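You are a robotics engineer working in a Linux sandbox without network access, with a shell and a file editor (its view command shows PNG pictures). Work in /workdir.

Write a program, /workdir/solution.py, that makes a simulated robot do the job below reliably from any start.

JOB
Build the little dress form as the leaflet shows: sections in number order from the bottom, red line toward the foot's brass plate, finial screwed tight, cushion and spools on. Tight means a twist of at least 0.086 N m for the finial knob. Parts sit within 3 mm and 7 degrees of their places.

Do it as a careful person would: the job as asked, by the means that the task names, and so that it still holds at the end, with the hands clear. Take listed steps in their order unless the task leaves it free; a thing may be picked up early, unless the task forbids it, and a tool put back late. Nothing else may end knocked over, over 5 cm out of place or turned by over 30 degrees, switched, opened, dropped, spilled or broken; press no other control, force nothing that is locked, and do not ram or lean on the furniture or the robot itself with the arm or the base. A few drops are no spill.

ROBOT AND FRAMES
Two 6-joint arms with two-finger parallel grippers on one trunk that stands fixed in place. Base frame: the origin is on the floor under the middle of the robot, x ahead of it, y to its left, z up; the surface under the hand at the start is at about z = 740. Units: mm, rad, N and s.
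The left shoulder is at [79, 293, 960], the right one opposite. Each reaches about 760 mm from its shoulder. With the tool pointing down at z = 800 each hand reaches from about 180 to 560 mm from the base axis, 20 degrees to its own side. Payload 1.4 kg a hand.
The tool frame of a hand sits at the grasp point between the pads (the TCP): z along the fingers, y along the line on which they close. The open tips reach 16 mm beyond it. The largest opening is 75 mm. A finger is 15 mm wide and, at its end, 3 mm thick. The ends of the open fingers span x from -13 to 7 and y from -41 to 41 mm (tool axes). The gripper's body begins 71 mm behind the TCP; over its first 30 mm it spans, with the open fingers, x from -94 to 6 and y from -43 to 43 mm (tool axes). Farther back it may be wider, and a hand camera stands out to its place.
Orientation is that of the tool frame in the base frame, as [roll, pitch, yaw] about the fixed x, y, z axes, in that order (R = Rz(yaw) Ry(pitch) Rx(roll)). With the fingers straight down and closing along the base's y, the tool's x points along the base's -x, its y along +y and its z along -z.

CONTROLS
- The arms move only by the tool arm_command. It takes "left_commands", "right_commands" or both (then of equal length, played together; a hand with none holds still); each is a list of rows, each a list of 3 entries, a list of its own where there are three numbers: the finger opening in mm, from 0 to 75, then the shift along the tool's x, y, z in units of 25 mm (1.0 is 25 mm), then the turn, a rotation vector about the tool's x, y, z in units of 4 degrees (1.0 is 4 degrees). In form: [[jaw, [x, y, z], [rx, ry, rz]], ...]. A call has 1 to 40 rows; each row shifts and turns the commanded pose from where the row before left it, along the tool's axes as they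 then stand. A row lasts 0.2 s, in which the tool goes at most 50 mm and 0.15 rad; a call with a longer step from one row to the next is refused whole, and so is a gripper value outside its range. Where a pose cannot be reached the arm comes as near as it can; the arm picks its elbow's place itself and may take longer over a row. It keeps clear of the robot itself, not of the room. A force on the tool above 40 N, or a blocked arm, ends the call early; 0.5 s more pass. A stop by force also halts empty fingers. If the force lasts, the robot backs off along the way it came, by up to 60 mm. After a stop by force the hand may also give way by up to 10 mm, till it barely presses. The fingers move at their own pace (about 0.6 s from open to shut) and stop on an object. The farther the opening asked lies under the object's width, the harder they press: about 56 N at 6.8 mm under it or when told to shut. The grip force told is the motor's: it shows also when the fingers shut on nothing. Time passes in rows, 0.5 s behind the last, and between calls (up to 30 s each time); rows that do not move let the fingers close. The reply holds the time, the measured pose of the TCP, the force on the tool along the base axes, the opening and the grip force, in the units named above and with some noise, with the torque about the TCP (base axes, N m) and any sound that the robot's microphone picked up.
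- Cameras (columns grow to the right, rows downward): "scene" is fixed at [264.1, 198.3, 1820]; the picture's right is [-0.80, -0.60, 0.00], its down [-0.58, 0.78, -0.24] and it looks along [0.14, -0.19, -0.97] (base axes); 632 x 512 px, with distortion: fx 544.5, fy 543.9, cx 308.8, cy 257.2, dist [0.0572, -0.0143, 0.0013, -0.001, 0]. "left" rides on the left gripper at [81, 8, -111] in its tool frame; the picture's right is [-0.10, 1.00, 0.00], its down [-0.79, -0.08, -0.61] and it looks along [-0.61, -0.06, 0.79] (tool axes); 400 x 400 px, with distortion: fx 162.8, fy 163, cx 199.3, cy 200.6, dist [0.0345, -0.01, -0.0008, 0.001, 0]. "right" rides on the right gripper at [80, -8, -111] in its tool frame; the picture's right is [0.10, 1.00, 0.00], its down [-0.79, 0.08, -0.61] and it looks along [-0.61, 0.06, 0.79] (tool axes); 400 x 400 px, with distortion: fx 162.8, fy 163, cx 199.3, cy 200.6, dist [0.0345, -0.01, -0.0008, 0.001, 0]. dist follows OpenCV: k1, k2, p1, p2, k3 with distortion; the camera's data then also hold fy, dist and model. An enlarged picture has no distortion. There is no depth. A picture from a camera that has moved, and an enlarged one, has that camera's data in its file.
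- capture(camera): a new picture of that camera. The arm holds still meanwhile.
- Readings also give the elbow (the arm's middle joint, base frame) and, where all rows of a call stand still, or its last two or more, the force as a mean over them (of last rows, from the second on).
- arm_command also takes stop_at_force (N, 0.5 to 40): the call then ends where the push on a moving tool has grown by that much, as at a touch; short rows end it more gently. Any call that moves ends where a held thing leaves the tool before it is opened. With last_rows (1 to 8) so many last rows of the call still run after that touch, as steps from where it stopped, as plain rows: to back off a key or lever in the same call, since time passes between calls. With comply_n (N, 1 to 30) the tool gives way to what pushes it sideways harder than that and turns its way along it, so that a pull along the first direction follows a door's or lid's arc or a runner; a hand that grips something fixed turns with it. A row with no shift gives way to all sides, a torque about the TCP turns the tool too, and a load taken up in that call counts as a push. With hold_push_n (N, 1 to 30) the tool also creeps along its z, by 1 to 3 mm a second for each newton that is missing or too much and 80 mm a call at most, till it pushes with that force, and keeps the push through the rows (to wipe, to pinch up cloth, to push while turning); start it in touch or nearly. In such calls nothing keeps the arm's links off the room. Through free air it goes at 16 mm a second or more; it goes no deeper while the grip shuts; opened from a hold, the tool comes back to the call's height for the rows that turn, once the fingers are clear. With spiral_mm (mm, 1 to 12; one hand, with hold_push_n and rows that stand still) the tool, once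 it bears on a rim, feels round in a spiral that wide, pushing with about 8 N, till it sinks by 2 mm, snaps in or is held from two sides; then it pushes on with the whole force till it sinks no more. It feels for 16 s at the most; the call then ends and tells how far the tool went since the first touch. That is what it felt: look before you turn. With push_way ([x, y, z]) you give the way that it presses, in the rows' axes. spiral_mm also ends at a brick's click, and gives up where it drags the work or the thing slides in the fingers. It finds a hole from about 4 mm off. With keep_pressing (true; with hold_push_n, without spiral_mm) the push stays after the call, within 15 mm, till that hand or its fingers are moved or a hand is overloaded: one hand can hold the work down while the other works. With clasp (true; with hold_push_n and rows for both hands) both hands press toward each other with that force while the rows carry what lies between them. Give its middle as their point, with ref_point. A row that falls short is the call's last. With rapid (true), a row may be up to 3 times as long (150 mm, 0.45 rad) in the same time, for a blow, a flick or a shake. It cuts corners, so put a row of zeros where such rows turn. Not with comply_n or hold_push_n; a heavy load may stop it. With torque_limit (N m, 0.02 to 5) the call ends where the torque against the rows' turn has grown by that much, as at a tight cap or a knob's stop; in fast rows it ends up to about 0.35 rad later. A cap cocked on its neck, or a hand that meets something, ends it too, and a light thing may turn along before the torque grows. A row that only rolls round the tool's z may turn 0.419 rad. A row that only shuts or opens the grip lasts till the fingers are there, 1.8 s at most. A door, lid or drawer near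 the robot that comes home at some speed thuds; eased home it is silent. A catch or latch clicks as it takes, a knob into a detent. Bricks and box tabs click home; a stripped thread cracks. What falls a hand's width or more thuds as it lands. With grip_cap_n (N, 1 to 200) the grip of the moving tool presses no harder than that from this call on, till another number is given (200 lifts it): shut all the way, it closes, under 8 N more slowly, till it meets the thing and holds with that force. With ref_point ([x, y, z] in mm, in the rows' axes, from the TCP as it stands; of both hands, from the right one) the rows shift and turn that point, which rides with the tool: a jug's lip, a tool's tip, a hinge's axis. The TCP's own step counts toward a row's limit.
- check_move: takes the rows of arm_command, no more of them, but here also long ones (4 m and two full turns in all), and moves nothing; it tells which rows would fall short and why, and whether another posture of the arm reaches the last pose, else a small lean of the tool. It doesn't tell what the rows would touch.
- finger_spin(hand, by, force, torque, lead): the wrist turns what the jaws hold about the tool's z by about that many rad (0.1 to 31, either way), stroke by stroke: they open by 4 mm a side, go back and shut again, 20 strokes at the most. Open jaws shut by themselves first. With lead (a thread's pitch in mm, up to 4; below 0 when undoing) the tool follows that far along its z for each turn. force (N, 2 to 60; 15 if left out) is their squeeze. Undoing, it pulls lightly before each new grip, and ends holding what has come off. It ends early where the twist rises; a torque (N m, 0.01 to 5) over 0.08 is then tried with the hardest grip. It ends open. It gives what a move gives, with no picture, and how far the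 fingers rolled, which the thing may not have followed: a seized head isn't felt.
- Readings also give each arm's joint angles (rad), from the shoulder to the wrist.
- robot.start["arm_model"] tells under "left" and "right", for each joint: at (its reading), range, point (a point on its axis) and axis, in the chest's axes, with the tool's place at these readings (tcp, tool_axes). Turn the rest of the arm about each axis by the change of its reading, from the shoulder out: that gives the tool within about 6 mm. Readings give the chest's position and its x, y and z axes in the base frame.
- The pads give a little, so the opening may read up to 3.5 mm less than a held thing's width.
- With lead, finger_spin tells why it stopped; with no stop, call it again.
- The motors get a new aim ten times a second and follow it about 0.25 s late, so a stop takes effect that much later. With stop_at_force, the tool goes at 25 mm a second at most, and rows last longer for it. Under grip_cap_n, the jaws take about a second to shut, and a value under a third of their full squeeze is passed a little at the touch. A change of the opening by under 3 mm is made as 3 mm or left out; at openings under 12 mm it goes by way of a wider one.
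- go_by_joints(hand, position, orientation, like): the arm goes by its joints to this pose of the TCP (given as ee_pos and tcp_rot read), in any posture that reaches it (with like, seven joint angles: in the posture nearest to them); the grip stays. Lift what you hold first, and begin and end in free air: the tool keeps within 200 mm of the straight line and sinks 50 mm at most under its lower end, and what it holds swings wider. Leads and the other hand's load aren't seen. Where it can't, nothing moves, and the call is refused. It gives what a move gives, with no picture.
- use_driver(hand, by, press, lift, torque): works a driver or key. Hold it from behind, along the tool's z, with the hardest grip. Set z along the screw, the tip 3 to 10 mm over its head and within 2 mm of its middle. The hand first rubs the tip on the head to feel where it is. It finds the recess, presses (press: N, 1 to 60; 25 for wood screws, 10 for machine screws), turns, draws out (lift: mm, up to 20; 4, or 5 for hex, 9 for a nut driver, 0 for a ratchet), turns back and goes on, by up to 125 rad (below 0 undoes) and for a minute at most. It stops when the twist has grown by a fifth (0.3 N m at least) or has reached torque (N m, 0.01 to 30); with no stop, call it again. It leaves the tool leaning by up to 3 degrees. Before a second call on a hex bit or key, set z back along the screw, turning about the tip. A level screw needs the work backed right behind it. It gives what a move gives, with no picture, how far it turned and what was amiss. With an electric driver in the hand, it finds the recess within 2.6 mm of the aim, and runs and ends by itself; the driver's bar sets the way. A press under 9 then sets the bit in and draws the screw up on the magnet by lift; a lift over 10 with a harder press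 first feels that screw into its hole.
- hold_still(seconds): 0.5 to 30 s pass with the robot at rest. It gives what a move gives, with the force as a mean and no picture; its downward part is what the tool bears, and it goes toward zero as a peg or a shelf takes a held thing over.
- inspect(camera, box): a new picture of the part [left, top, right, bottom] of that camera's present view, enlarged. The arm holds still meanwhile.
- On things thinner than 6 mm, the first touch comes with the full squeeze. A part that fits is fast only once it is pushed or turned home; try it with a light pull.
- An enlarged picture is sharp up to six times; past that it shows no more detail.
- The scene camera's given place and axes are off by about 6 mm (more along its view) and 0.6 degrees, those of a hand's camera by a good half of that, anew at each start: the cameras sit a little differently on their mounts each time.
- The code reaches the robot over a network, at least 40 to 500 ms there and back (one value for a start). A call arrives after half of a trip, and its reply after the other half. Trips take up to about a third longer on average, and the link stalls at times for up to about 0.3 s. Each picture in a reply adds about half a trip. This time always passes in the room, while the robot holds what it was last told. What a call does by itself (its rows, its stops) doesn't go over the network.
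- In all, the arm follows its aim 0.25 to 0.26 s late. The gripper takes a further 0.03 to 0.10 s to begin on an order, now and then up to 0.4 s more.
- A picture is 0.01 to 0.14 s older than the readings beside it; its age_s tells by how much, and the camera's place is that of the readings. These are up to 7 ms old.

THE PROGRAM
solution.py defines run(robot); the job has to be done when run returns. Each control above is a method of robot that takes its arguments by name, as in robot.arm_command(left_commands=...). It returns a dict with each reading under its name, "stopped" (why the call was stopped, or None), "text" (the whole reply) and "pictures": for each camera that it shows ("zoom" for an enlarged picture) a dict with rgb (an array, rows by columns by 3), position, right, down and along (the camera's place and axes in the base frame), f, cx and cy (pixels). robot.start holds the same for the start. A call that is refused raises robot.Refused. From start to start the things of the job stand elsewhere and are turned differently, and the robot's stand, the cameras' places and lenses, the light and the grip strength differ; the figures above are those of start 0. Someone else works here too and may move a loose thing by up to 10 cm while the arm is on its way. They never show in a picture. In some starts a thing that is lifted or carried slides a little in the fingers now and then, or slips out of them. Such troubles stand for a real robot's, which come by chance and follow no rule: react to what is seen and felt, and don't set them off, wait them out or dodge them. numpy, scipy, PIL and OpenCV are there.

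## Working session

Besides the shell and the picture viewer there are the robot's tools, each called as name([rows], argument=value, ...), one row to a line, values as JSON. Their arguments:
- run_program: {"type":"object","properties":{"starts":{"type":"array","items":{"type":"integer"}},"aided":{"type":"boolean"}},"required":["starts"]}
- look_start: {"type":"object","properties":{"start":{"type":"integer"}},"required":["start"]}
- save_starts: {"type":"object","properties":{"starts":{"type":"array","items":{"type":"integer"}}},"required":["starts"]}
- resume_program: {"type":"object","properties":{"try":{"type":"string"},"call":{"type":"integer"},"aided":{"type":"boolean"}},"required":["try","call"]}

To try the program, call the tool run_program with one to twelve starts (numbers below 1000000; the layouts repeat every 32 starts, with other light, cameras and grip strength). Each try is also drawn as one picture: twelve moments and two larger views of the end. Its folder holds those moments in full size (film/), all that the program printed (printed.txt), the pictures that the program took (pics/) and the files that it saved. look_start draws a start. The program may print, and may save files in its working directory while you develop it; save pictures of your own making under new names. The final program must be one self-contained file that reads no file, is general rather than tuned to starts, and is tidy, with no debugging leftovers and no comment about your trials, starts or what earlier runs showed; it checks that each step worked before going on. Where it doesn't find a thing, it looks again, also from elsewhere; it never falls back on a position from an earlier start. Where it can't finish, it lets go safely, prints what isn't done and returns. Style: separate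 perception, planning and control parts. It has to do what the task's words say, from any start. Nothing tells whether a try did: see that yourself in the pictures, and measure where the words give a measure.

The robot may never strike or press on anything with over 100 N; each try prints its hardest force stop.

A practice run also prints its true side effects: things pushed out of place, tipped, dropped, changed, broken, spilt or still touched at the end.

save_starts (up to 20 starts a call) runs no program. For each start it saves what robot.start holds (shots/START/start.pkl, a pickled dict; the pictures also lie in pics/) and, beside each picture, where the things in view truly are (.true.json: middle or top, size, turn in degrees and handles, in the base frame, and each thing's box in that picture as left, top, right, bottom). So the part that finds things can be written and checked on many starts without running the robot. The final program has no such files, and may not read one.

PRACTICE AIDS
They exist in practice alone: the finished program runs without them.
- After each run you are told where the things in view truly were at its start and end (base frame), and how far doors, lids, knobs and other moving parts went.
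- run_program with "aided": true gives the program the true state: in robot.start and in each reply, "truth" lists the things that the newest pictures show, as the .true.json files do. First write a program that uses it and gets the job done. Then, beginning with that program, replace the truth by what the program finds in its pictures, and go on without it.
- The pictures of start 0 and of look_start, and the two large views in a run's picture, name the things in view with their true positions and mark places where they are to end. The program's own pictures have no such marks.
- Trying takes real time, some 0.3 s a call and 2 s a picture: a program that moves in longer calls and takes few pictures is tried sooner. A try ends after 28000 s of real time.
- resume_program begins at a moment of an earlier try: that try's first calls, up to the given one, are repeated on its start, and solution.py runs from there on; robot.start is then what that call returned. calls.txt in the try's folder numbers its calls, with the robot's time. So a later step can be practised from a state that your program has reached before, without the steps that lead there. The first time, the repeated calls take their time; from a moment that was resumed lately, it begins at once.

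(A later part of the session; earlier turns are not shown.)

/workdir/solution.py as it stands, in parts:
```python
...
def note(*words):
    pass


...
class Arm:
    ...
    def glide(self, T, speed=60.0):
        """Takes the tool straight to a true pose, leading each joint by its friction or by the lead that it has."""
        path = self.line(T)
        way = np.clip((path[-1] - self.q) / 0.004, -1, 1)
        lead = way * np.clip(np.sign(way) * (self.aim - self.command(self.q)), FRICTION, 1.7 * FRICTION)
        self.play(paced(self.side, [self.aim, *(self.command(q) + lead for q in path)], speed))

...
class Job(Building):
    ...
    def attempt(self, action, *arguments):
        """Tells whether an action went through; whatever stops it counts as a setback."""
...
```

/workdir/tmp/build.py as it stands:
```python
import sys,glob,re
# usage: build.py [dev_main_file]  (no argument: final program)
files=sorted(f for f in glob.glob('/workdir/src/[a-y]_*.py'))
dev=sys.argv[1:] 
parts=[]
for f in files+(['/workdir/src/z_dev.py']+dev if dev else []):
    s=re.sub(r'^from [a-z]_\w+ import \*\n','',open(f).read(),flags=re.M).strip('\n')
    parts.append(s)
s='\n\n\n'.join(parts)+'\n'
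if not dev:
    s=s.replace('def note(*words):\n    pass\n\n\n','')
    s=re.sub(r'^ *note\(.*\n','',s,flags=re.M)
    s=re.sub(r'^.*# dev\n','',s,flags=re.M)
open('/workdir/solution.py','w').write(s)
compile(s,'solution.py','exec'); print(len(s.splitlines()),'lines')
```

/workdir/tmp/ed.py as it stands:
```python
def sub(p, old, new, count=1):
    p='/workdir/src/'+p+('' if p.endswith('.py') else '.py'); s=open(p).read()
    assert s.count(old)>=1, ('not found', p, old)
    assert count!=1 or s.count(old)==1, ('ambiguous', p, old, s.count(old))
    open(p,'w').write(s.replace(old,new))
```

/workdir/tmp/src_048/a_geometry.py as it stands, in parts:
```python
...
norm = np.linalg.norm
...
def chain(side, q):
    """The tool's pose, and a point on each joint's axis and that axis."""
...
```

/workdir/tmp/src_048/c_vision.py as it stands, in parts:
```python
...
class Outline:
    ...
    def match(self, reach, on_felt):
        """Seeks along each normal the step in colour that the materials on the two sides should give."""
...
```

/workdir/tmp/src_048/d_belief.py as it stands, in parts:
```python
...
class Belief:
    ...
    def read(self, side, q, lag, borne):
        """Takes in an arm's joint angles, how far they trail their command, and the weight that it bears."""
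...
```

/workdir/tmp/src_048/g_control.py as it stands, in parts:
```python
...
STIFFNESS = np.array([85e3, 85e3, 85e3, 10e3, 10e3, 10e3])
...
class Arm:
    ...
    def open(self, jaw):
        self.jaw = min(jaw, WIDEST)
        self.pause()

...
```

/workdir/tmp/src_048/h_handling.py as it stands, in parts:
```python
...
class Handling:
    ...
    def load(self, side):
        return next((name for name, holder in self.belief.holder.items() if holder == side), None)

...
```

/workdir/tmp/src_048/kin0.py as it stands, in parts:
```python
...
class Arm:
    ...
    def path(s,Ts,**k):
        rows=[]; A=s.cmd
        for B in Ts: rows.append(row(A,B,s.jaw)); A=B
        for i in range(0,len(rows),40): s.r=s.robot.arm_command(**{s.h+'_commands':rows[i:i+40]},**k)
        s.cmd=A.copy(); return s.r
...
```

```bash
cd /workdir && sed -n 268,441p src/f_planning.py
```

```text
        things = [(name, T) for name, T in self.belief.poses.items()
                  if name not in left_out and name not in self.belief.holder]
        return Room(self.belief, self.fixtures, things + [(name, self.site @ PLACES[name][0]) for name in ghosts])

    def in_the_way(self, name):
        """Whether a part lies where the foot is to stand or where the hands work round it."""
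        x, y, _ = carry(inv(self.site) @ self.belief.where(name), SHAPES[name].vertices).T
        return np.hypot(x / 112, y / 85).min() < (1.6 if name == "pole" else 1)

    def neighbours(self, name):
        """The parts that lie near a part or near the hand's way to it, nearest first."""
        now = self.belief.where(name)[:3, 3]
        inward = min(((shoulder - now) * [1, 1, 0] for shoulder in SHOULDER.values()), key=norm)
        gaps = {other: rod_distance(T[None, :3, 3], now, now + inward * 90 / norm(inward), SHAPES[other].radius)[0]
                for other, T in self.belief.poses.items() if other != name}
        return sorted((other for other in gaps if gaps[other] < SHAPES[name].radius + 45), key=gaps.get)

    def places_on_form(self, name):
        """The poses, all alike, in which a part may end."""
        if name == "foot":
            return [(standing(*self.site[:2, 3], -math.pi / 2), 0.0), (standing(*self.site[:2, 3], math.pi / 2), 8.0)]
        turns = 24 if name in ROUND else 4 if name == "pole" else 1
        return [(self.site @ PLACES[name][0] @ pose(rz(math.tau * k / turns)), 0.0) for k in range(turns)]

    def places_inward(self, name, side):
        """Poses nearer to a shoulder to which a part can be slid without meeting anything."""
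        shape, now = SHAPES[name], self.belief.where(name)
        inward = (SHOULDER[side] - now[:3, 3]) * [1, 1, 0]
        others, places = cKDTree(self.room(name).points[:, :2]), []
        for length, swing in itertools.product((90, 60, 35), (0, 0.35, -0.35, 0.7, -0.7)):
            step = rz(swing) @ inward * length / norm(inward)
            swept = np.vstack([carry(now, shape.vertices) + step * share for share in np.linspace(0.2, 1, 9)])
            if norm(inward) > 540 and others.query(swept[:, :2])[0].min() > 10 and self.elbow_room(swept).min() > 5:
                places.append((shift(*step) @ now, abs(swing) + 60 / length))
        return places

    def places_on_table(self, name, side, away_from=None, radius=None):
        """Free spots near a part or at a radius from the shoulder, and turns there, that suit building with it."""
        shape, now = SHAPES[name], self.belief.where(name)
        spots = MAP_POINTS[::8, ::8].reshape(-1, 3)
        away = spots - SHOULDER[side]
        distance, bearing = norm(away[:, :2], axis=1), np.arctan2(away[:, 1], away[:, 0])
        others = self.room(name, ghosts=["foot"]).points
        others = cKDTree(others[others[:, 2] < TABLE + 60, :2])
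        space = np.minimum(others.query(spots[:, :2], distance_upper_bound=200)[0], self.elbow_room(spots))
        space -= shape.size / 2 if lean(now) > 0.5 else shape.radius
        unhandy = abs(distance - radius) / 50 if radius else abs(distance - 380) / 200
        costs = (norm(spots - now[:3, 3], axis=1) / 250 + 45 / np.clip(space, 1, 60) + unhandy
                 + np.maximum(260 - norm(spots - self.site[:3, 3], axis=1), 0) / 25)
        if away_from:
            costs[norm(spots - self.belief.where(away_from)[:3, 3], axis=1) < 230] = math.inf
        costs[(space < 18) | (distance < 230) | (distance > 540) | (abs(bearing) > 0.8)] = math.inf
        building = SIDES[side] * math.pi / 2 + heading(self.site)
        places = []
        for _ in range(10):
            best = costs.argmin()
            if costs[best] == math.inf:
                break
            for turn in np.arange(-9, 9) * math.pi / 9:
                awkward = 0 if name in ROUND or name == "pole" else min(abs(turn) ** 3 / 3, 4)
                places.append((standing(*spots[best, :2], bearing[best] + turn - building), costs[best] + awkward))
            costs[norm(spots - spots[best], axis=1) < 50] = math.inf
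        return places

    def places_leaning(self, name, side):
        """Ways to put down a part that isn't upright. Best are those from which it drops onto its underside.

        Next best is to leave it on its side the other way round: near with its top outward, or far with it inward.
        """
        shape, now, places = SHAPES[name], self.belief.where(name), []
        sense = 1 if now[:2, 2] @ (now[:3, 3] - SHOULDER[side])[:2] < 0 else -1
        spots = [(spot, cost, (spot[:3, 3] - SHOULDER[side])[:2])
                 for radius in (270, 440) for spot, cost in self.places_on_table(name, side, radius=radius)[:36]]
        for azimuth in math.atan2(now[2, 1], now[2, 0]) + AZIMUTHS[::2 if lean(now) > 2.6 else 24]:
            for slant in (0.0, 0.25, 0.5, 0.75, 1.0, 1.15, 1.3, 1.5, 1.75, lean(now)):
                rest = shape.resting(ry(-slant) @ rz(-azimuth))
                end = slant and shape.topples(azimuth, slant + 0.1)
                for spot, cost, outward in spots:
                    awkward = sense * (3 * spot[:2, 0] @ outward / norm(outward) + (norm(outward) - 355) / 50)
                    lying = 20 + 3 * abs(end - 1.4) + 10 * (end > lean(now) - 1) + awkward
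                    places.append((spot @ rest, 0.3 * cost + (lying if end else 5 * slant)))
        return places

    def choices(self, name, way, side, away_from):
        """The grasps, and the targets with their costs, for a way of moving a part."""
        if way == "fit":
            return grasps_of(name, side, True), self.places_on_form(name)
        if self.belief.fallen(name):
            targets = self.places_leaning(name, side) if way == "lift" else []
            return grasps_when_fallen(name, side, self.belief.where(name)), targets
        if way == "slide":
            grasps = grasps_of(name, side, False) if name == "foot" else hooks_of_cushion() if name == "cushion" else []
            return grasps, self.places_inward(name, side) if grasps else []
        return grasps_of(name, side, False), [] if name == "foot" else self.places_on_table(name, side, away_from)

    def best_end(self, name, side, hand, width, fitting, targets, room, budget):
        """The cheapest of some targets for a part with a hand at a pose in its frame, and its cost."""
        rise = PLACES[name][1] + 14 if fitting and name != "foot" else 25
        ends, best = [], None
        hands = shift(0, 0, -TABLE) @ np.array([target for target, _ in targets]) @ hand
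        level = (abs(hands[:, 2, 1]) < MOST_ROLL) | (width == 0)
        possible = level & (headroom(side, hands, width + 12, low=True) > 3)
        for target, cost in itertools.compress(targets, possible):
            if cost > budget or len(ends) > 40:
                continue
            q, margin = joints(side, shift(0, 0, rise) @ target @ hand)
            if fitting and name == "finial":
                margin = min(margin, joints(side, target @ pose(rz(-1.2), UP * rise) @ hand)[1])
            if margin > 0.02:
                tight = joints(side, shift(0, 0, rise + 25) @ target @ hand)[1] < 0.05
                ends.append((cost + 0.15 * q[5] ** 2 + 0.3 / (margin + 0.1) + 1.5 * tight, target))
        for cost, target in sorted(ends, key=lambda end: end[0])[:12]:
            if cost + 0.2 > budget:
                break
            cost += crowding(room.reaches(side, target @ hand, width + 12, rise))
            if cost < budget:
                best, budget = target, cost
        return best, budget

    def plan(self, name, way, ghosts=(), shunned=(), away_from=None):
        """The best move to "fit" a part, or to "lift" or "slide" it to a handier spot; None if there is none."""
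        now, skin = self.belief.where(name), SHAPES[name].skin
        room, best, best_cost = self.room(name, ghosts=ghosts), None, math.inf
        below = [ghost for ghost in ghosts if ORDER.index(ghost) < ORDER.index(name)]
        goal_room = self.room(name, ghosts=below) if way == "fit" else room
        for side in SIDES:
            grasps, targets = self.choices(name, way, side, away_from)
            targets, options = sorted(targets, key=lambda target: target[1]), []
            for grasp in grasps if targets else []:
                q, margin = joints(side, shift(*(SHOULDER[side] - now[:3, 3]) * [0.02, 0.02, 0]) @ now @ grasp.hand)
                if margin > 0:
                    again = sum(side == other.side and norm(grasp.hand[:3, :3] - other.grasp.hand[:3, :3]) < 0.3
                                for other in shunned)
                    options.append((grasp.cost + 0.15 * q[5] ** 2 + 0.2 / (margin + 0.1) + 2 * again, grasp))
            for cost, grasp in sorted(options, key=lambda option: option[0]):
                if cost + targets[0][1] + 0.6 > best_cost:
                    break
                points = carry(inv(grasp.hand), skin)
                if min(finger_distance(points, grasp.opening).min() - 0.5 + 5 * abs((now @ grasp.hand)[2, 1]),
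                       body_distance(points, side, grasp.opening).min() - 5) < 0:
                    continue
                overreach = max(STRETCHED - 0.25 - self.belief.readings_for(side, now @ grasp.hand)[0][2], 0)
                if overreach and way == "fit":
                    continue
                cost += 30 * overreach + crowding(room.reaches(side, now @ grasp.hand, grasp.opening, HOVER))
                if cost + targets[0][1] < best_cost:
                    target, extra = self.best_end(name, side, grasp.hand, grasp.width, way == "fit", targets,
                                                  goal_room, best_cost - cost)
                    if target is not None:
                        best, best_cost = Move(name, way, side, grasp, target, cost + extra), cost + extra
        note("plan", name, way, best and best.side, best_cost, best and math.acos(-(now @ best.grasp.hand)[2, 2]), best and lean(best.target))
        return best

    def spot_for_load(self, name, side, gap):
        """Where on the table to put a part as it now sits in a hand; None if nowhere."""
        targets = sorted(self.places_on_table(name, side) + self.places_leaning(name, side), key=lambda end: end[1])
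        hand = inv(self.belief.poses[name])
        return self.best_end(name, side, hand, gap, False, targets, self.room(), math.inf)[0] if targets else None

    def plan_strokes(self, side):
        """A grasp of the finial on the form, and the azimuths from and to which a hand can turn it."""
        centre = self.belief.where("finial")[:3, 3]
        bearing = math.atan2(*(centre - SHOULDER[side])[1::-1])
        options = []
        for grasp in grasps_of("finial", side, True):
            if abs(heading(grasp.hand @ pose(DOWN))) < 1e-3:
                poses = {swing: [pose(rz(bearing + sign * swing), centre + UP * rise) @ grasp.hand
                                 for sign in (1, 0, -1) for rise in (-6, 10)] for swing in (0.85, 0.7, 0.55, 0.4)}
                options += [(grasp.cost - 4 * swing, swing, grasp) for swing in poses
                            if all(self.belief.readings_for(side, T)[1] > 0.1 for T in poses[swing])]
        if not options:
            return None
        _, swing, grasp = min(options, key=lambda option: option[0])
        return Strokes(side, grasp, bearing + swing, bearing - swing)
```

```bash
cd /workdir && for r in runs/04[3-8]_start*; do f=$r/log.txt; [ -f $f ] && echo "$(basename $r) $(grep -m1 'plan foot' $f | cut -d']' -f2) | $(grep -m1 'hoist\|blocked' $f | cut -d']' -f2- | cut -c1-50) | $(grep -c blocked $f)"; done | sort -k6 -n | awk '{print}' | cut -c1-130 | sort -k6,6g | tail -32
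```

```text
044_start228  plan foot fit right 1.26 0.38 0.00  |  hoist 11.50 [2.9 0.8 4.6] [  1.1   0.2 -10.4]  | 0
044_start244  plan foot fit left 1.26 0.38 0.00  |  hoist 11.50 [ 0.2 -0.9  4. ] [  0.9   0.  -11.7]  | 0
045_start322  plan foot fit left 1.26 0.38 0.00  |  hoist 11.50 [-1.2  0.8  5. ] [  0.7  -0.2 -11.2]  | 0
045_start338  plan foot fit right 1.26 0.38 0.00  |  hoist 11.50 [-0.9  0.7  3.4] [ -1.2  -1.2 -12.3]  | 0
047_start356  plan foot fit right 1.26 0.38 0.00  |  hoist 11.50 [3.2 0.4 4.3] [ -0.6  -0.7 -11.7]  | 0
048_start388  plan foot fit right 1.26 0.38 0.00  |  hoist 11.50 [2.2 0.5 3.8] [  0.3   0.8 -11.7]  | 0
048_start404  plan foot fit left 1.26 0.38 0.00  |  hoist 11.50 [-0.8 -0.   4.4] [  0.4  -0.3 -11.6]  | 0
044_start237  plan foot fit left 1.29 0.38 0.00  |  hoist 11.50 [-0.7 -2.2  1.4] [  3.3  -1.7 -11.2]  | 0
047_start365  plan foot fit left 1.29 0.38 0.00  |  hoist 11.50 [ 2.4 -1.3  4.9] [ -0.6   1.  -11.5]  | 0
043_start224  plan foot fit left 1.31 0.38 0.00  |  hoist 11.50 [-1.8 -0.7  4.3] [  0.7  -1.1 -11.2]  | 0
043_start236  plan foot fit left 1.31 0.38 0.00  |  hoist 11.50 [3.1 0.3 4.3] [  0.3  -0.2 -10.6]  | 0
045_start320  plan foot fit left 1.31 0.38 0.00  |  hoist 11.50 [-2.5 -2.5  4.4] [  3.7  -0.7 -11.8]  | 0
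048_start384  plan foot fit left 1.32 0.38 0.00  |  hoist 11.50 [-0.6 -0.7  4.5] [ -2.6   2.  -10.9]  | 0
044_start239  plan foot fit right 1.36 0.48 0.00  |  STOPPED arm_command stopped in row 9 (right hand) | 4
048_start399  plan foot fit right 1.36 0.48 0.00  |  STOPPED arm_command stopped in row 9 (right hand) | 2
047_start353  plan foot fit right 1.37 0.48 0.00  |  hoist 11.50 [-1.7 -0.4  0.8] [ -1.8  -0.1 -10.1]  | 0
048_start385  plan foot fit right 1.37 0.48 0.00  |  hoist 11.50 [1.5 1.3 7.1] [ -0.1  -0.7 -12.1]  | 0
044_start225  plan foot fit right 1.38 0.48 0.00  |  hoist 11.50 [ 2.5 -1.5  3.9] [  1.   -1.  -11.7]  | 0
045_start332  plan foot fit left 1.41 0.38 0.00  |  hoist 11.50 [ 0.7 -1.6  1.8] [  3.6  -1.6 -11. ]  | 0
045_start337  plan foot fit left 1.49 0.38 0.00  |  hoist 11.50 [ 1.  -0.9  1.9] [  0.1  -0.3 -11.8]  | 0
047_start361  plan foot fit right 1.49 0.48 0.00  |  hoist 11.50 [-2.4 -1.3  4. ] [  4.3   3.8 -11.6]  | 0
044_start233  plan foot fit right 1.50 0.48 0.00  |  hoist 11.50 [-0.8 -1.3  5.2] [ -3.6  -2.5 -12. ]  | 0
048_start393  plan foot fit right 1.50 0.48 0.00  |  hoist 11.50 [-2.1 -1.7  7.3] [ -0.6  -1.3 -11.9]  | 0
043_start233  plan foot fit right 1.52 0.48 0.00  |  hoist 11.50 [-1.6 -0.6  5. ] [  1.4   1.6 -11.5]  | 0
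043_start238  plan foot fit right 1.54 0.48 0.00  |  hoist 11.50 [4.  3.1 7.5] [ -1.5  -1.5 -11.8]  | 0
047_start366  plan foot fit right 1.55 0.48 0.00  |  hoist 11.50 [2.7 4.  5.6] [  0.7   0.  -11.8]  | 0
044_start238  plan foot fit right 1.56 0.48 0.00  |  hoist 11.50 [4.5 1.7 4.6] [  1.5   0.5 -11. ]  | 0
045_start336  plan foot fit left 5.10 0.10 0.00  |  hoist 11.50 [-2.   3.1  2.7] [  0.3   0.5 -11.4]  | 0
043_start240  plan foot fit left 9.17 0.38 0.00  |  hoist 11.50 [-3.2  0.4  3.3] [ -1.4   0.6 -12.1]  | 0
043_start231  plan foot fit None inf None None  |  hoist 11.50 [-0.7 -1.2  5.1] [  0.4   0.  -11.3]  | 0
045_start327  plan foot fit None inf None None  |  hoist 11.50 [-0.7 -1.7  4.9] [  1.6   0.6 -11.2]  | 0
048_start391  plan foot fit None inf None None  |  hoist 11.50 [0.4 0.8 6.2] [ -0.6  -0.3 -11.5]  | 0
```

```bash
cd /workdir && grep -n "blocked" -B4 -A14 runs/048_start399/log.txt | cut -c1-170 | head -40; cat tmp/t2.py | head -30; ls runs/048_start399 | head -20
```

```text
321-[c219 p101 t352] way round foot 0.75 0.50 
322-[c219 p101 t352] at [ 0.2 -1.6 -2.3] 
323-[c220 p101 t354] again glide [ 1.1 -0.2  1.1] 
324-[c221 p101 t355] gripped foot gap 19.80 width 20.00 force [-1.7 -0.6  1.1] moved [ 0.9 -0.8  1. ] 
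325:[c225 p101 t364] STOPPED arm_command stopped in row 9 (right hand): the arm was blocked; the commanded pose is now the measured one 
326:[c225 p101 t364] SETBACK stopped in row 9 (right hand): the arm was blocked; the commanded pose is now the measured one 
327-[c228 p102 t368] measure shoulder q=0.77 n=49 px=1.62 True 1.89  chi=26
328-[c228 p102 t368] measure pole q=0.73 n=94 px=0.90 True 0.91  chi=9
329-[c228 p102 t368] measure neck q=0.77 n=22 px=1.98 True 0.86  chi=1
330-[c229 p103 t368] measure foot q=0.60 n=204 px=0.47 True 11.22  chi=0
331-[c233 p103 t378] ===== find foot 
332-[c236 p104 t382] measure shoulder q=0.49 n=31 px=2.16 False 1.75  chi=0
333-[c236 p104 t382] measure section 2 q=0.87 n=97 px=1.62 True 1.84  chi=1
334-[c236 p104 t382] measure pole q=0.66 n=44 px=1.56 True 0.99  chi=1
335-[c236 p104 t382] measure section 4 q=0.74 n=54 px=2.01 True 1.16  chi=1
336-[c236 p104 t382] measure cushion q=0.60 n=24 px=2.51 True 0.93  chi=2
337-[c236 p104 t382] measure neck q=0.92 n=25 px=2.29 True 0.80  chi=1
338-[c237 p105 t382] spot [515.  -12.5 750. ] 55.084476 
339-[c237 p105 t382] identify foot 0.89 r0.00 | foot 0.63 r0.00 
340-[c237 p105 t382] ===== place_foot foot 
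import sys,pickle; sys.path.insert(0,'/workdir/src')
from z_dev import *
np.set_printoptions(precision=3,suppress=True,linewidth=200)
run,side,a,b=sys.argv[1],sys.argv[2],int(sys.argv[3]),int(sys.argv[4])
L=pickle.load(open('/workdir/runs/%s/log.pkl'%run.replace('/','_start'),'rb'))
for i in range(a,b):
    n,k,rr=L[i]
    if side+'_joint angles' in rr:
        q=np.delete(rr[side+'_joint angles'],2)-np.array([0,0,1,1,1,0])*math.pi/2
        if side=='left': q=q*[-1,1,1,1,-1,-1]
        extra=''
        if n=='go_by_joints':
            T=pose(Rotation.from_euler('xyz',k['orientation']).as_matrix(),k['position']); extra='aim %s'%joints(side,T)[0]
        if n=='arm_command': extra='rows %d'%len(k.get(side+'_commands',[]))
        print(i,n[:6],'t%.2f'%rr['time'],q,np.round(rr[side+'_ee_pos'],1),extra,rr['stopped'] or '')
    for c,p in (rr.get('pictures') or {}).items():
        T=pose(np.array([p['right'],p['down'],p['along']]).T,p['position'])@inv(MOUNT[side])
        print(i,n[:6],'t%.2f'%rr.get('time',0),joints(side,T)[0],T[:3,3].round(1),'age',p.get('age_s'))
calls.txt
ck_0137_stage_hemboard.pkl
ck_0154_stage_hemboard.pkl
ck_0171_stage_hemboard.pkl
ck_0191_stage_section2.pkl
ck_0212_place_foot_foot.pkl
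ck_0233_find_foot.pkl
ck_0237_place_foot_foot.pkl
ck_0266_make_handy_section5.pkl
ck_0310_add_bluespool.pkl
ck_0341_add_cushion.pkl
ck_0371_add_yellowspool.pkl
ck_0405_add_pole.pkl
ck_0433_add_hemboard.pkl
ck_0458_add_section1.pkl
ck_0483_add_section2.pkl
ck_0511_add_section3.pkl
ck_0539_add_section4.pkl
ck_0566_add_section5.pkl
ck_0593_add_section6.pkl
```

```bash
cd /workdir && cat > tmp/t70.py <<'EOF'
import sys,pickle,glob,re; sys.path.insert(0,'/workdir/src')
from z_dev import *
np.set_printoptions(precision=2,suppress=True,linewidth=200)
rows=[]
for d in sorted(glob.glob('/workdir/runs/04[3-8]_start*')):
    try: txt=open(d+'/log.txt').read().splitlines(); L=pickle.load(open(d+'/log.pkl','rb'))
    except Exception: continue
    for i,l in enumerate(txt):
        m=re.match(r'\[c(\d+) .*gripped foot',l)
        if not m: continue
        nxt=txt[i+1]
        if 'slid' in nxt: continue
        c=int(m.group(1))
        n,k,rr=L[c-1]
        side='left' if 'left_commands' in k else 'right'
        q=np.delete(rr[side+'_joint angles'],2)-np.array([0,0,1,1,1,0])*math.pi/2
        if side=='left': q=q*[-1,1,1,1,-1,-1]
        T,points,axes=chain(side,q); levers=np.cross(axes,T[:3,3]-points)
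        give=11.5*levers[:,2]/STIFFNESS
        rows.append((norm(give@levers),d[-12:],side,T[:3,3].round(0),q[2],'BLOCKED' if 'blocked' in nxt else nxt.split(']',1)[1][:32]))
for r in sorted(rows,key=lambda r:r[0])[-22:]: print('%.1f'%r[0],*r[1:4],'%.2f'%r[4],r[5])
print(len(rows))
EOF
python3 tmp/t70.py
```

```text
Traceback (most recent call last):
  File "/workdir/tmp/t70.py", line 16, in <module>
    q=np.delete(rr[side+'_joint angles'],2)-np.array([0,0,1,1,1,0])*math.pi/2
                ~~^^^^^^^^^^^^^^^^^^^^^^
KeyError: 'right_joint angles'
```

```bash
cd /workdir && python3 - <<'EOF'
import re
s=open('tmp/t70.py').read()
s=s.replace("n,k,rr=L[c-1]","n,k,rr=[e for e in L if e[0]=='arm_command' or True][0]\n        calls=[e for e in L if e[0]!='start']\n        j=max(j for j in range(c-3,c+1) if L[j][0]=='arm_command' and 'grip_cap_n' in L[j][1]) if any(L[j][0]=='arm_command' and 'grip_cap_n' in L[j][1] for j in range(c-3,c+1)) else None\n        if j is None: continue\n        n,k,rr=L[j]")
open('tmp/t70.py','w').write(s)
EOF
python3 tmp/t70.py
```

```text
64.1 043_start238 right [563. -97. 768.] -0.54  hoist 11.50 [4.  3.1 7.5] [ -1.
64.8 044_start238 right [568. -98. 764.] -0.59  hoist 11.50 [4.5 1.7 4.6] [  1.
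68.2 047_start363 right [551. -63. 778.] -0.46  hoist 11.50 [-2.5 -0.8  2. ] [ 
68.7 044_start235 right [553. -63. 780.] -0.47  hoist 11.50 [-3.  -2.9  5.6] [ 
71.1 044_start232 left [ 426. -128.  772.] -0.62  hoist 11.50 [-3.4 -1.1  2.6] [ 
71.7 048_start410 right [552. -87. 785.] -0.27 BLOCKED
71.9 048_start385 right [ 604. -153.  767.] -0.61  hoist 11.50 [1.5 1.3 7.1] [ -0.
72.4 047_start346 right [553. -87. 788.] -0.27 BLOCKED
72.6 047_start353 right [ 605. -152.  767.] -0.61  hoist 11.50 [-1.7 -0.4  0.8] [ 
72.8 044_start225 right [ 606. -153.  767.] -0.60  hoist 11.50 [ 2.5 -1.5  3.9] [ 
72.9 048_start399 right [519.  11. 780.] -0.45  hoist 11.50 [-3.  -0.1  4.5] [ 
73.2 048_start399 right [523.   8. 780.] -0.46 BLOCKED
73.3 044_start239 right [525.  11. 780.] -0.51 BLOCKED
73.5 044_start239 right [523.   9. 781.] -0.46 BLOCKED
74.1 043_start231 right [ 604. -176.  772.] -0.47  hoist 11.50 [-0.7 -1.2  5.1] [ 
74.1 044_start239 right [525.  13. 781.] -0.50  hoist 11.50 [-4.  -2.5  1.7] [ 
74.7 045_start327 right [ 609. -177.  774.] -0.50  hoist 11.50 [-0.7 -1.7  4.9] [ 
74.9 048_start391 right [ 611. -177.  772.] -0.53  hoist 11.50 [0.4 0.8 6.2] [ -0.
75.5 044_start233 right [519.  44. 776.] -0.65  hoist 11.50 [-0.8 -1.3  5.2] [ 
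75.6 047_start361 right [518.  45. 778.] -0.65  hoist 11.50 [-2.4 -1.3  4. ] [ 
75.8 048_start393 right [519.  44. 774.] -0.64  hoist 11.50 [-2.1 -1.7  7.3] [ 
76.0 043_start233 right [519.  45. 775.] -0.64  hoist 11.50 [-1.6 -0.6  5. ] [ 
70
```

```bash
cd /workdir/tmp && cat > e70.py <<'EOF'
from ed import sub
sub('e_eyes',"return swapped > believed + 0.12","return swapped > believed + 0.15")
sub('g_control',"""            self.glide(T, 25)
            note("hoist\"""","""            self.glide(T, 12)
            note("hoist\"""")
sub('j_job',"self.attempt(self.recover) for _ in range(4)","self.attempt(self.recover) for _ in range(6)")
EOF
python3 e70.py && cd /workdir && cp -r src tmp/src_049 && python3 tmp/build.py && python3 tmp/lint.py | tail -4; wc -l solution.py; head -40 solution.py; grep -n "open(\|note(\|pickle\|truth\|import \|# dev" solution.py | cut -c1-140
```

```text
2548 lines
unused globals ['falls_of', 'outline', 'run', 'section_shape']
self attrs undefined ['items', 'values']
never used ['falls_of', 'outline', 'plate', 'run', 'scatter', 'section_shape', 'share']
long lines []
2548 solution.py
"""Builds the little dress form with two soft arms and their wrist cameras.

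Units are mm, rad and N. A pose is a 4 x 4 matrix; a twist is a shift followed by a rotation vector.
Each part has its origin in the middle of its underside, z up, and its front (red line, plate) at -y.
"""
import collections
import copy
import functools
import itertools
import math

import cv2
import numpy as np
from scipy import ndimage
from scipy.sparse.csgraph import dijkstra
from scipy.spatial import cKDTree
from scipy.spatial.transform import Rotation

# ======================================================================================================
# Geometry and kinematics
# ======================================================================================================

TABLE = 740.0
UP = np.array([0.0, 0.0, 1.0])
norm = np.linalg.norm


def rx(a):
    c, s = math.cos(a), math.sin(a)
    return np.array([[1, 0, 0], [0, c, -s], [0, s, c]])


def ry(a):
    c, s = math.cos(a), math.sin(a)
    return np.array([[c, 0, s], [0, 1, 0], [-s, 0, c]])


def rz(a):
    c, s = math.cos(a), math.sin(a)
    return np.array([[c, -s, 0], [s, c, 0], [0, 0, 1]])
6:import collections
7:import copy
8:import functools
9:import itertools
10:import math
12:import cv2
13:import numpy as np
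14:from scipy import ndimage
15:from scipy.sparse.csgraph import dijkstra
16:from scipy.spatial import cKDTree
17:from scipy.spatial.transform import Rotation
1834:    def open(self, jaw):
2056:            arm.open(arm.gap + 14)
2362:            self.arms[side].open(strokes.grasp.opening)
2384:        arm.open(strokes.grasp.opening)
```

```bash
cd /workdir && grep -n "^\s*#" solution.py | grep -v "=====" | cut -c1-150
```

```text
20:# Geometry and kinematics
113:# The elbow's angle from which on an arm counts as stretched.
166:# Models of the parts and of the hand
169:# Colour of each material next to the felt's: log brightness, log red/green, log blue/green.
282:# Half width, front and back of the form at each joint between sections, and half way up each section.
408:# A finger's cross sections: the tool's z, its back edge (x), and its inner and outer face (y) when shut.
432:# Perception: one picture
705:# Perception: what is known of the arms and the parts
708:# How an arm's true pose departs from its readings: joint offsets, sag per N m, play, a rest that changes with
709:# the posture, and twists of the shoulder and of the camera on its mount. Usual values and their spread.
717:# How much less sure the pose of a fallen part is.
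871:# Perception: looking through a wrist camera
878:# How unsure the first guess at a part is that may lie in any attitude.
1222:# Planning
1225:# Each part in the leaflet's order: its place on the foot, and how far above that it starts to engage.
1235:# Fingers that close along a steeper slope than this have the part lying on the lower one.
1237:# The middle of a wrist camera's housing, and how far that stands out sideways and downward.
1662:# Control
1665:# How far each joint trails its command, by friction, once it has moved.
1667:# A swing of the joints that overcomes their friction and hardly shifts the tool.
1669:# What the command must add to the joints for the sag of an empty arm.
1671:# How hard the joints hold against a load, in N mm for each rad.
1673:# An arm that trails its command by much more than this counts as blocked.
1859:# Skills: getting about, taking parts and putting them down
1862:# Lookouts of the left arm, mirrored for the right: bearing and distance from the shoulder, height, turn, tilt.
1867:# How far a search strays from them, so that each one sees the table anew.
1870:# How far a part may shift and turn in the fingers.
1872:# The same for a part on the form, between two looks.
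1874:# How far the hand may be off the place of a grip.
1876:# Grips: one that leaves the cushion round, one that doesn't roll a part with slanting sides, and the hardest.
2124:# Skills: fitting parts and tightening the finial
2127:# How far the top of the form may shift and turn while the finial is turned, and the finial against that top.
2129:# How far a part may lie from under the place where it slipped out.
2131:# How hard a part is pressed home.
2133:# How high the finial stands over its seat when its thread begins to take.
2135:# Turning the finial twists the form: first by the play of its joints, then like a spring of about 0.6 N m a rad.
2137:# What the wrist must feel beyond the free running of the finial, in N m: well over the 0.086 that count as tight.
2139:# Swings of the form's top that leave each joint in the middle of its play.
2405:# The job
```

```bash
cd /workdir && for w in falls_of outline section_shape plate scatter share; do echo "$w: $(grep -c "\b$w\b" solution.py)"; done; grep -n "\bplate\b\|\bscatter\b" solution.py | cut -c1-140; python3 -c "import ast;ast.parse(open('solution.py').read());print('ok')"; cp solution.py tmp/final_049.py
```

```text
falls_of: 2
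outline: 17
section_shape: 2
plate: 4
scatter: 3
share: 24
4:Each part has its origin in the middle of its underside, z up, and its front (red line, plate) at -y.
256:        def scatter(count):
261:        self.patches, face = scatter(240)
264:        self.skin = np.vstack([self.vertices, scatter(int(total[-1] / 30))[0]])
366:    def plate(inset):
369:    shape = Shape().loft([(0, plate(0), "dark iron", 1), (8.25, plate(0), "iron", 0), (12, plate(4.8), "iron", 0)])
2446:        """Stands the foot where both hands reach the top of the form, with its plate toward the robot if that works."""
ok
```

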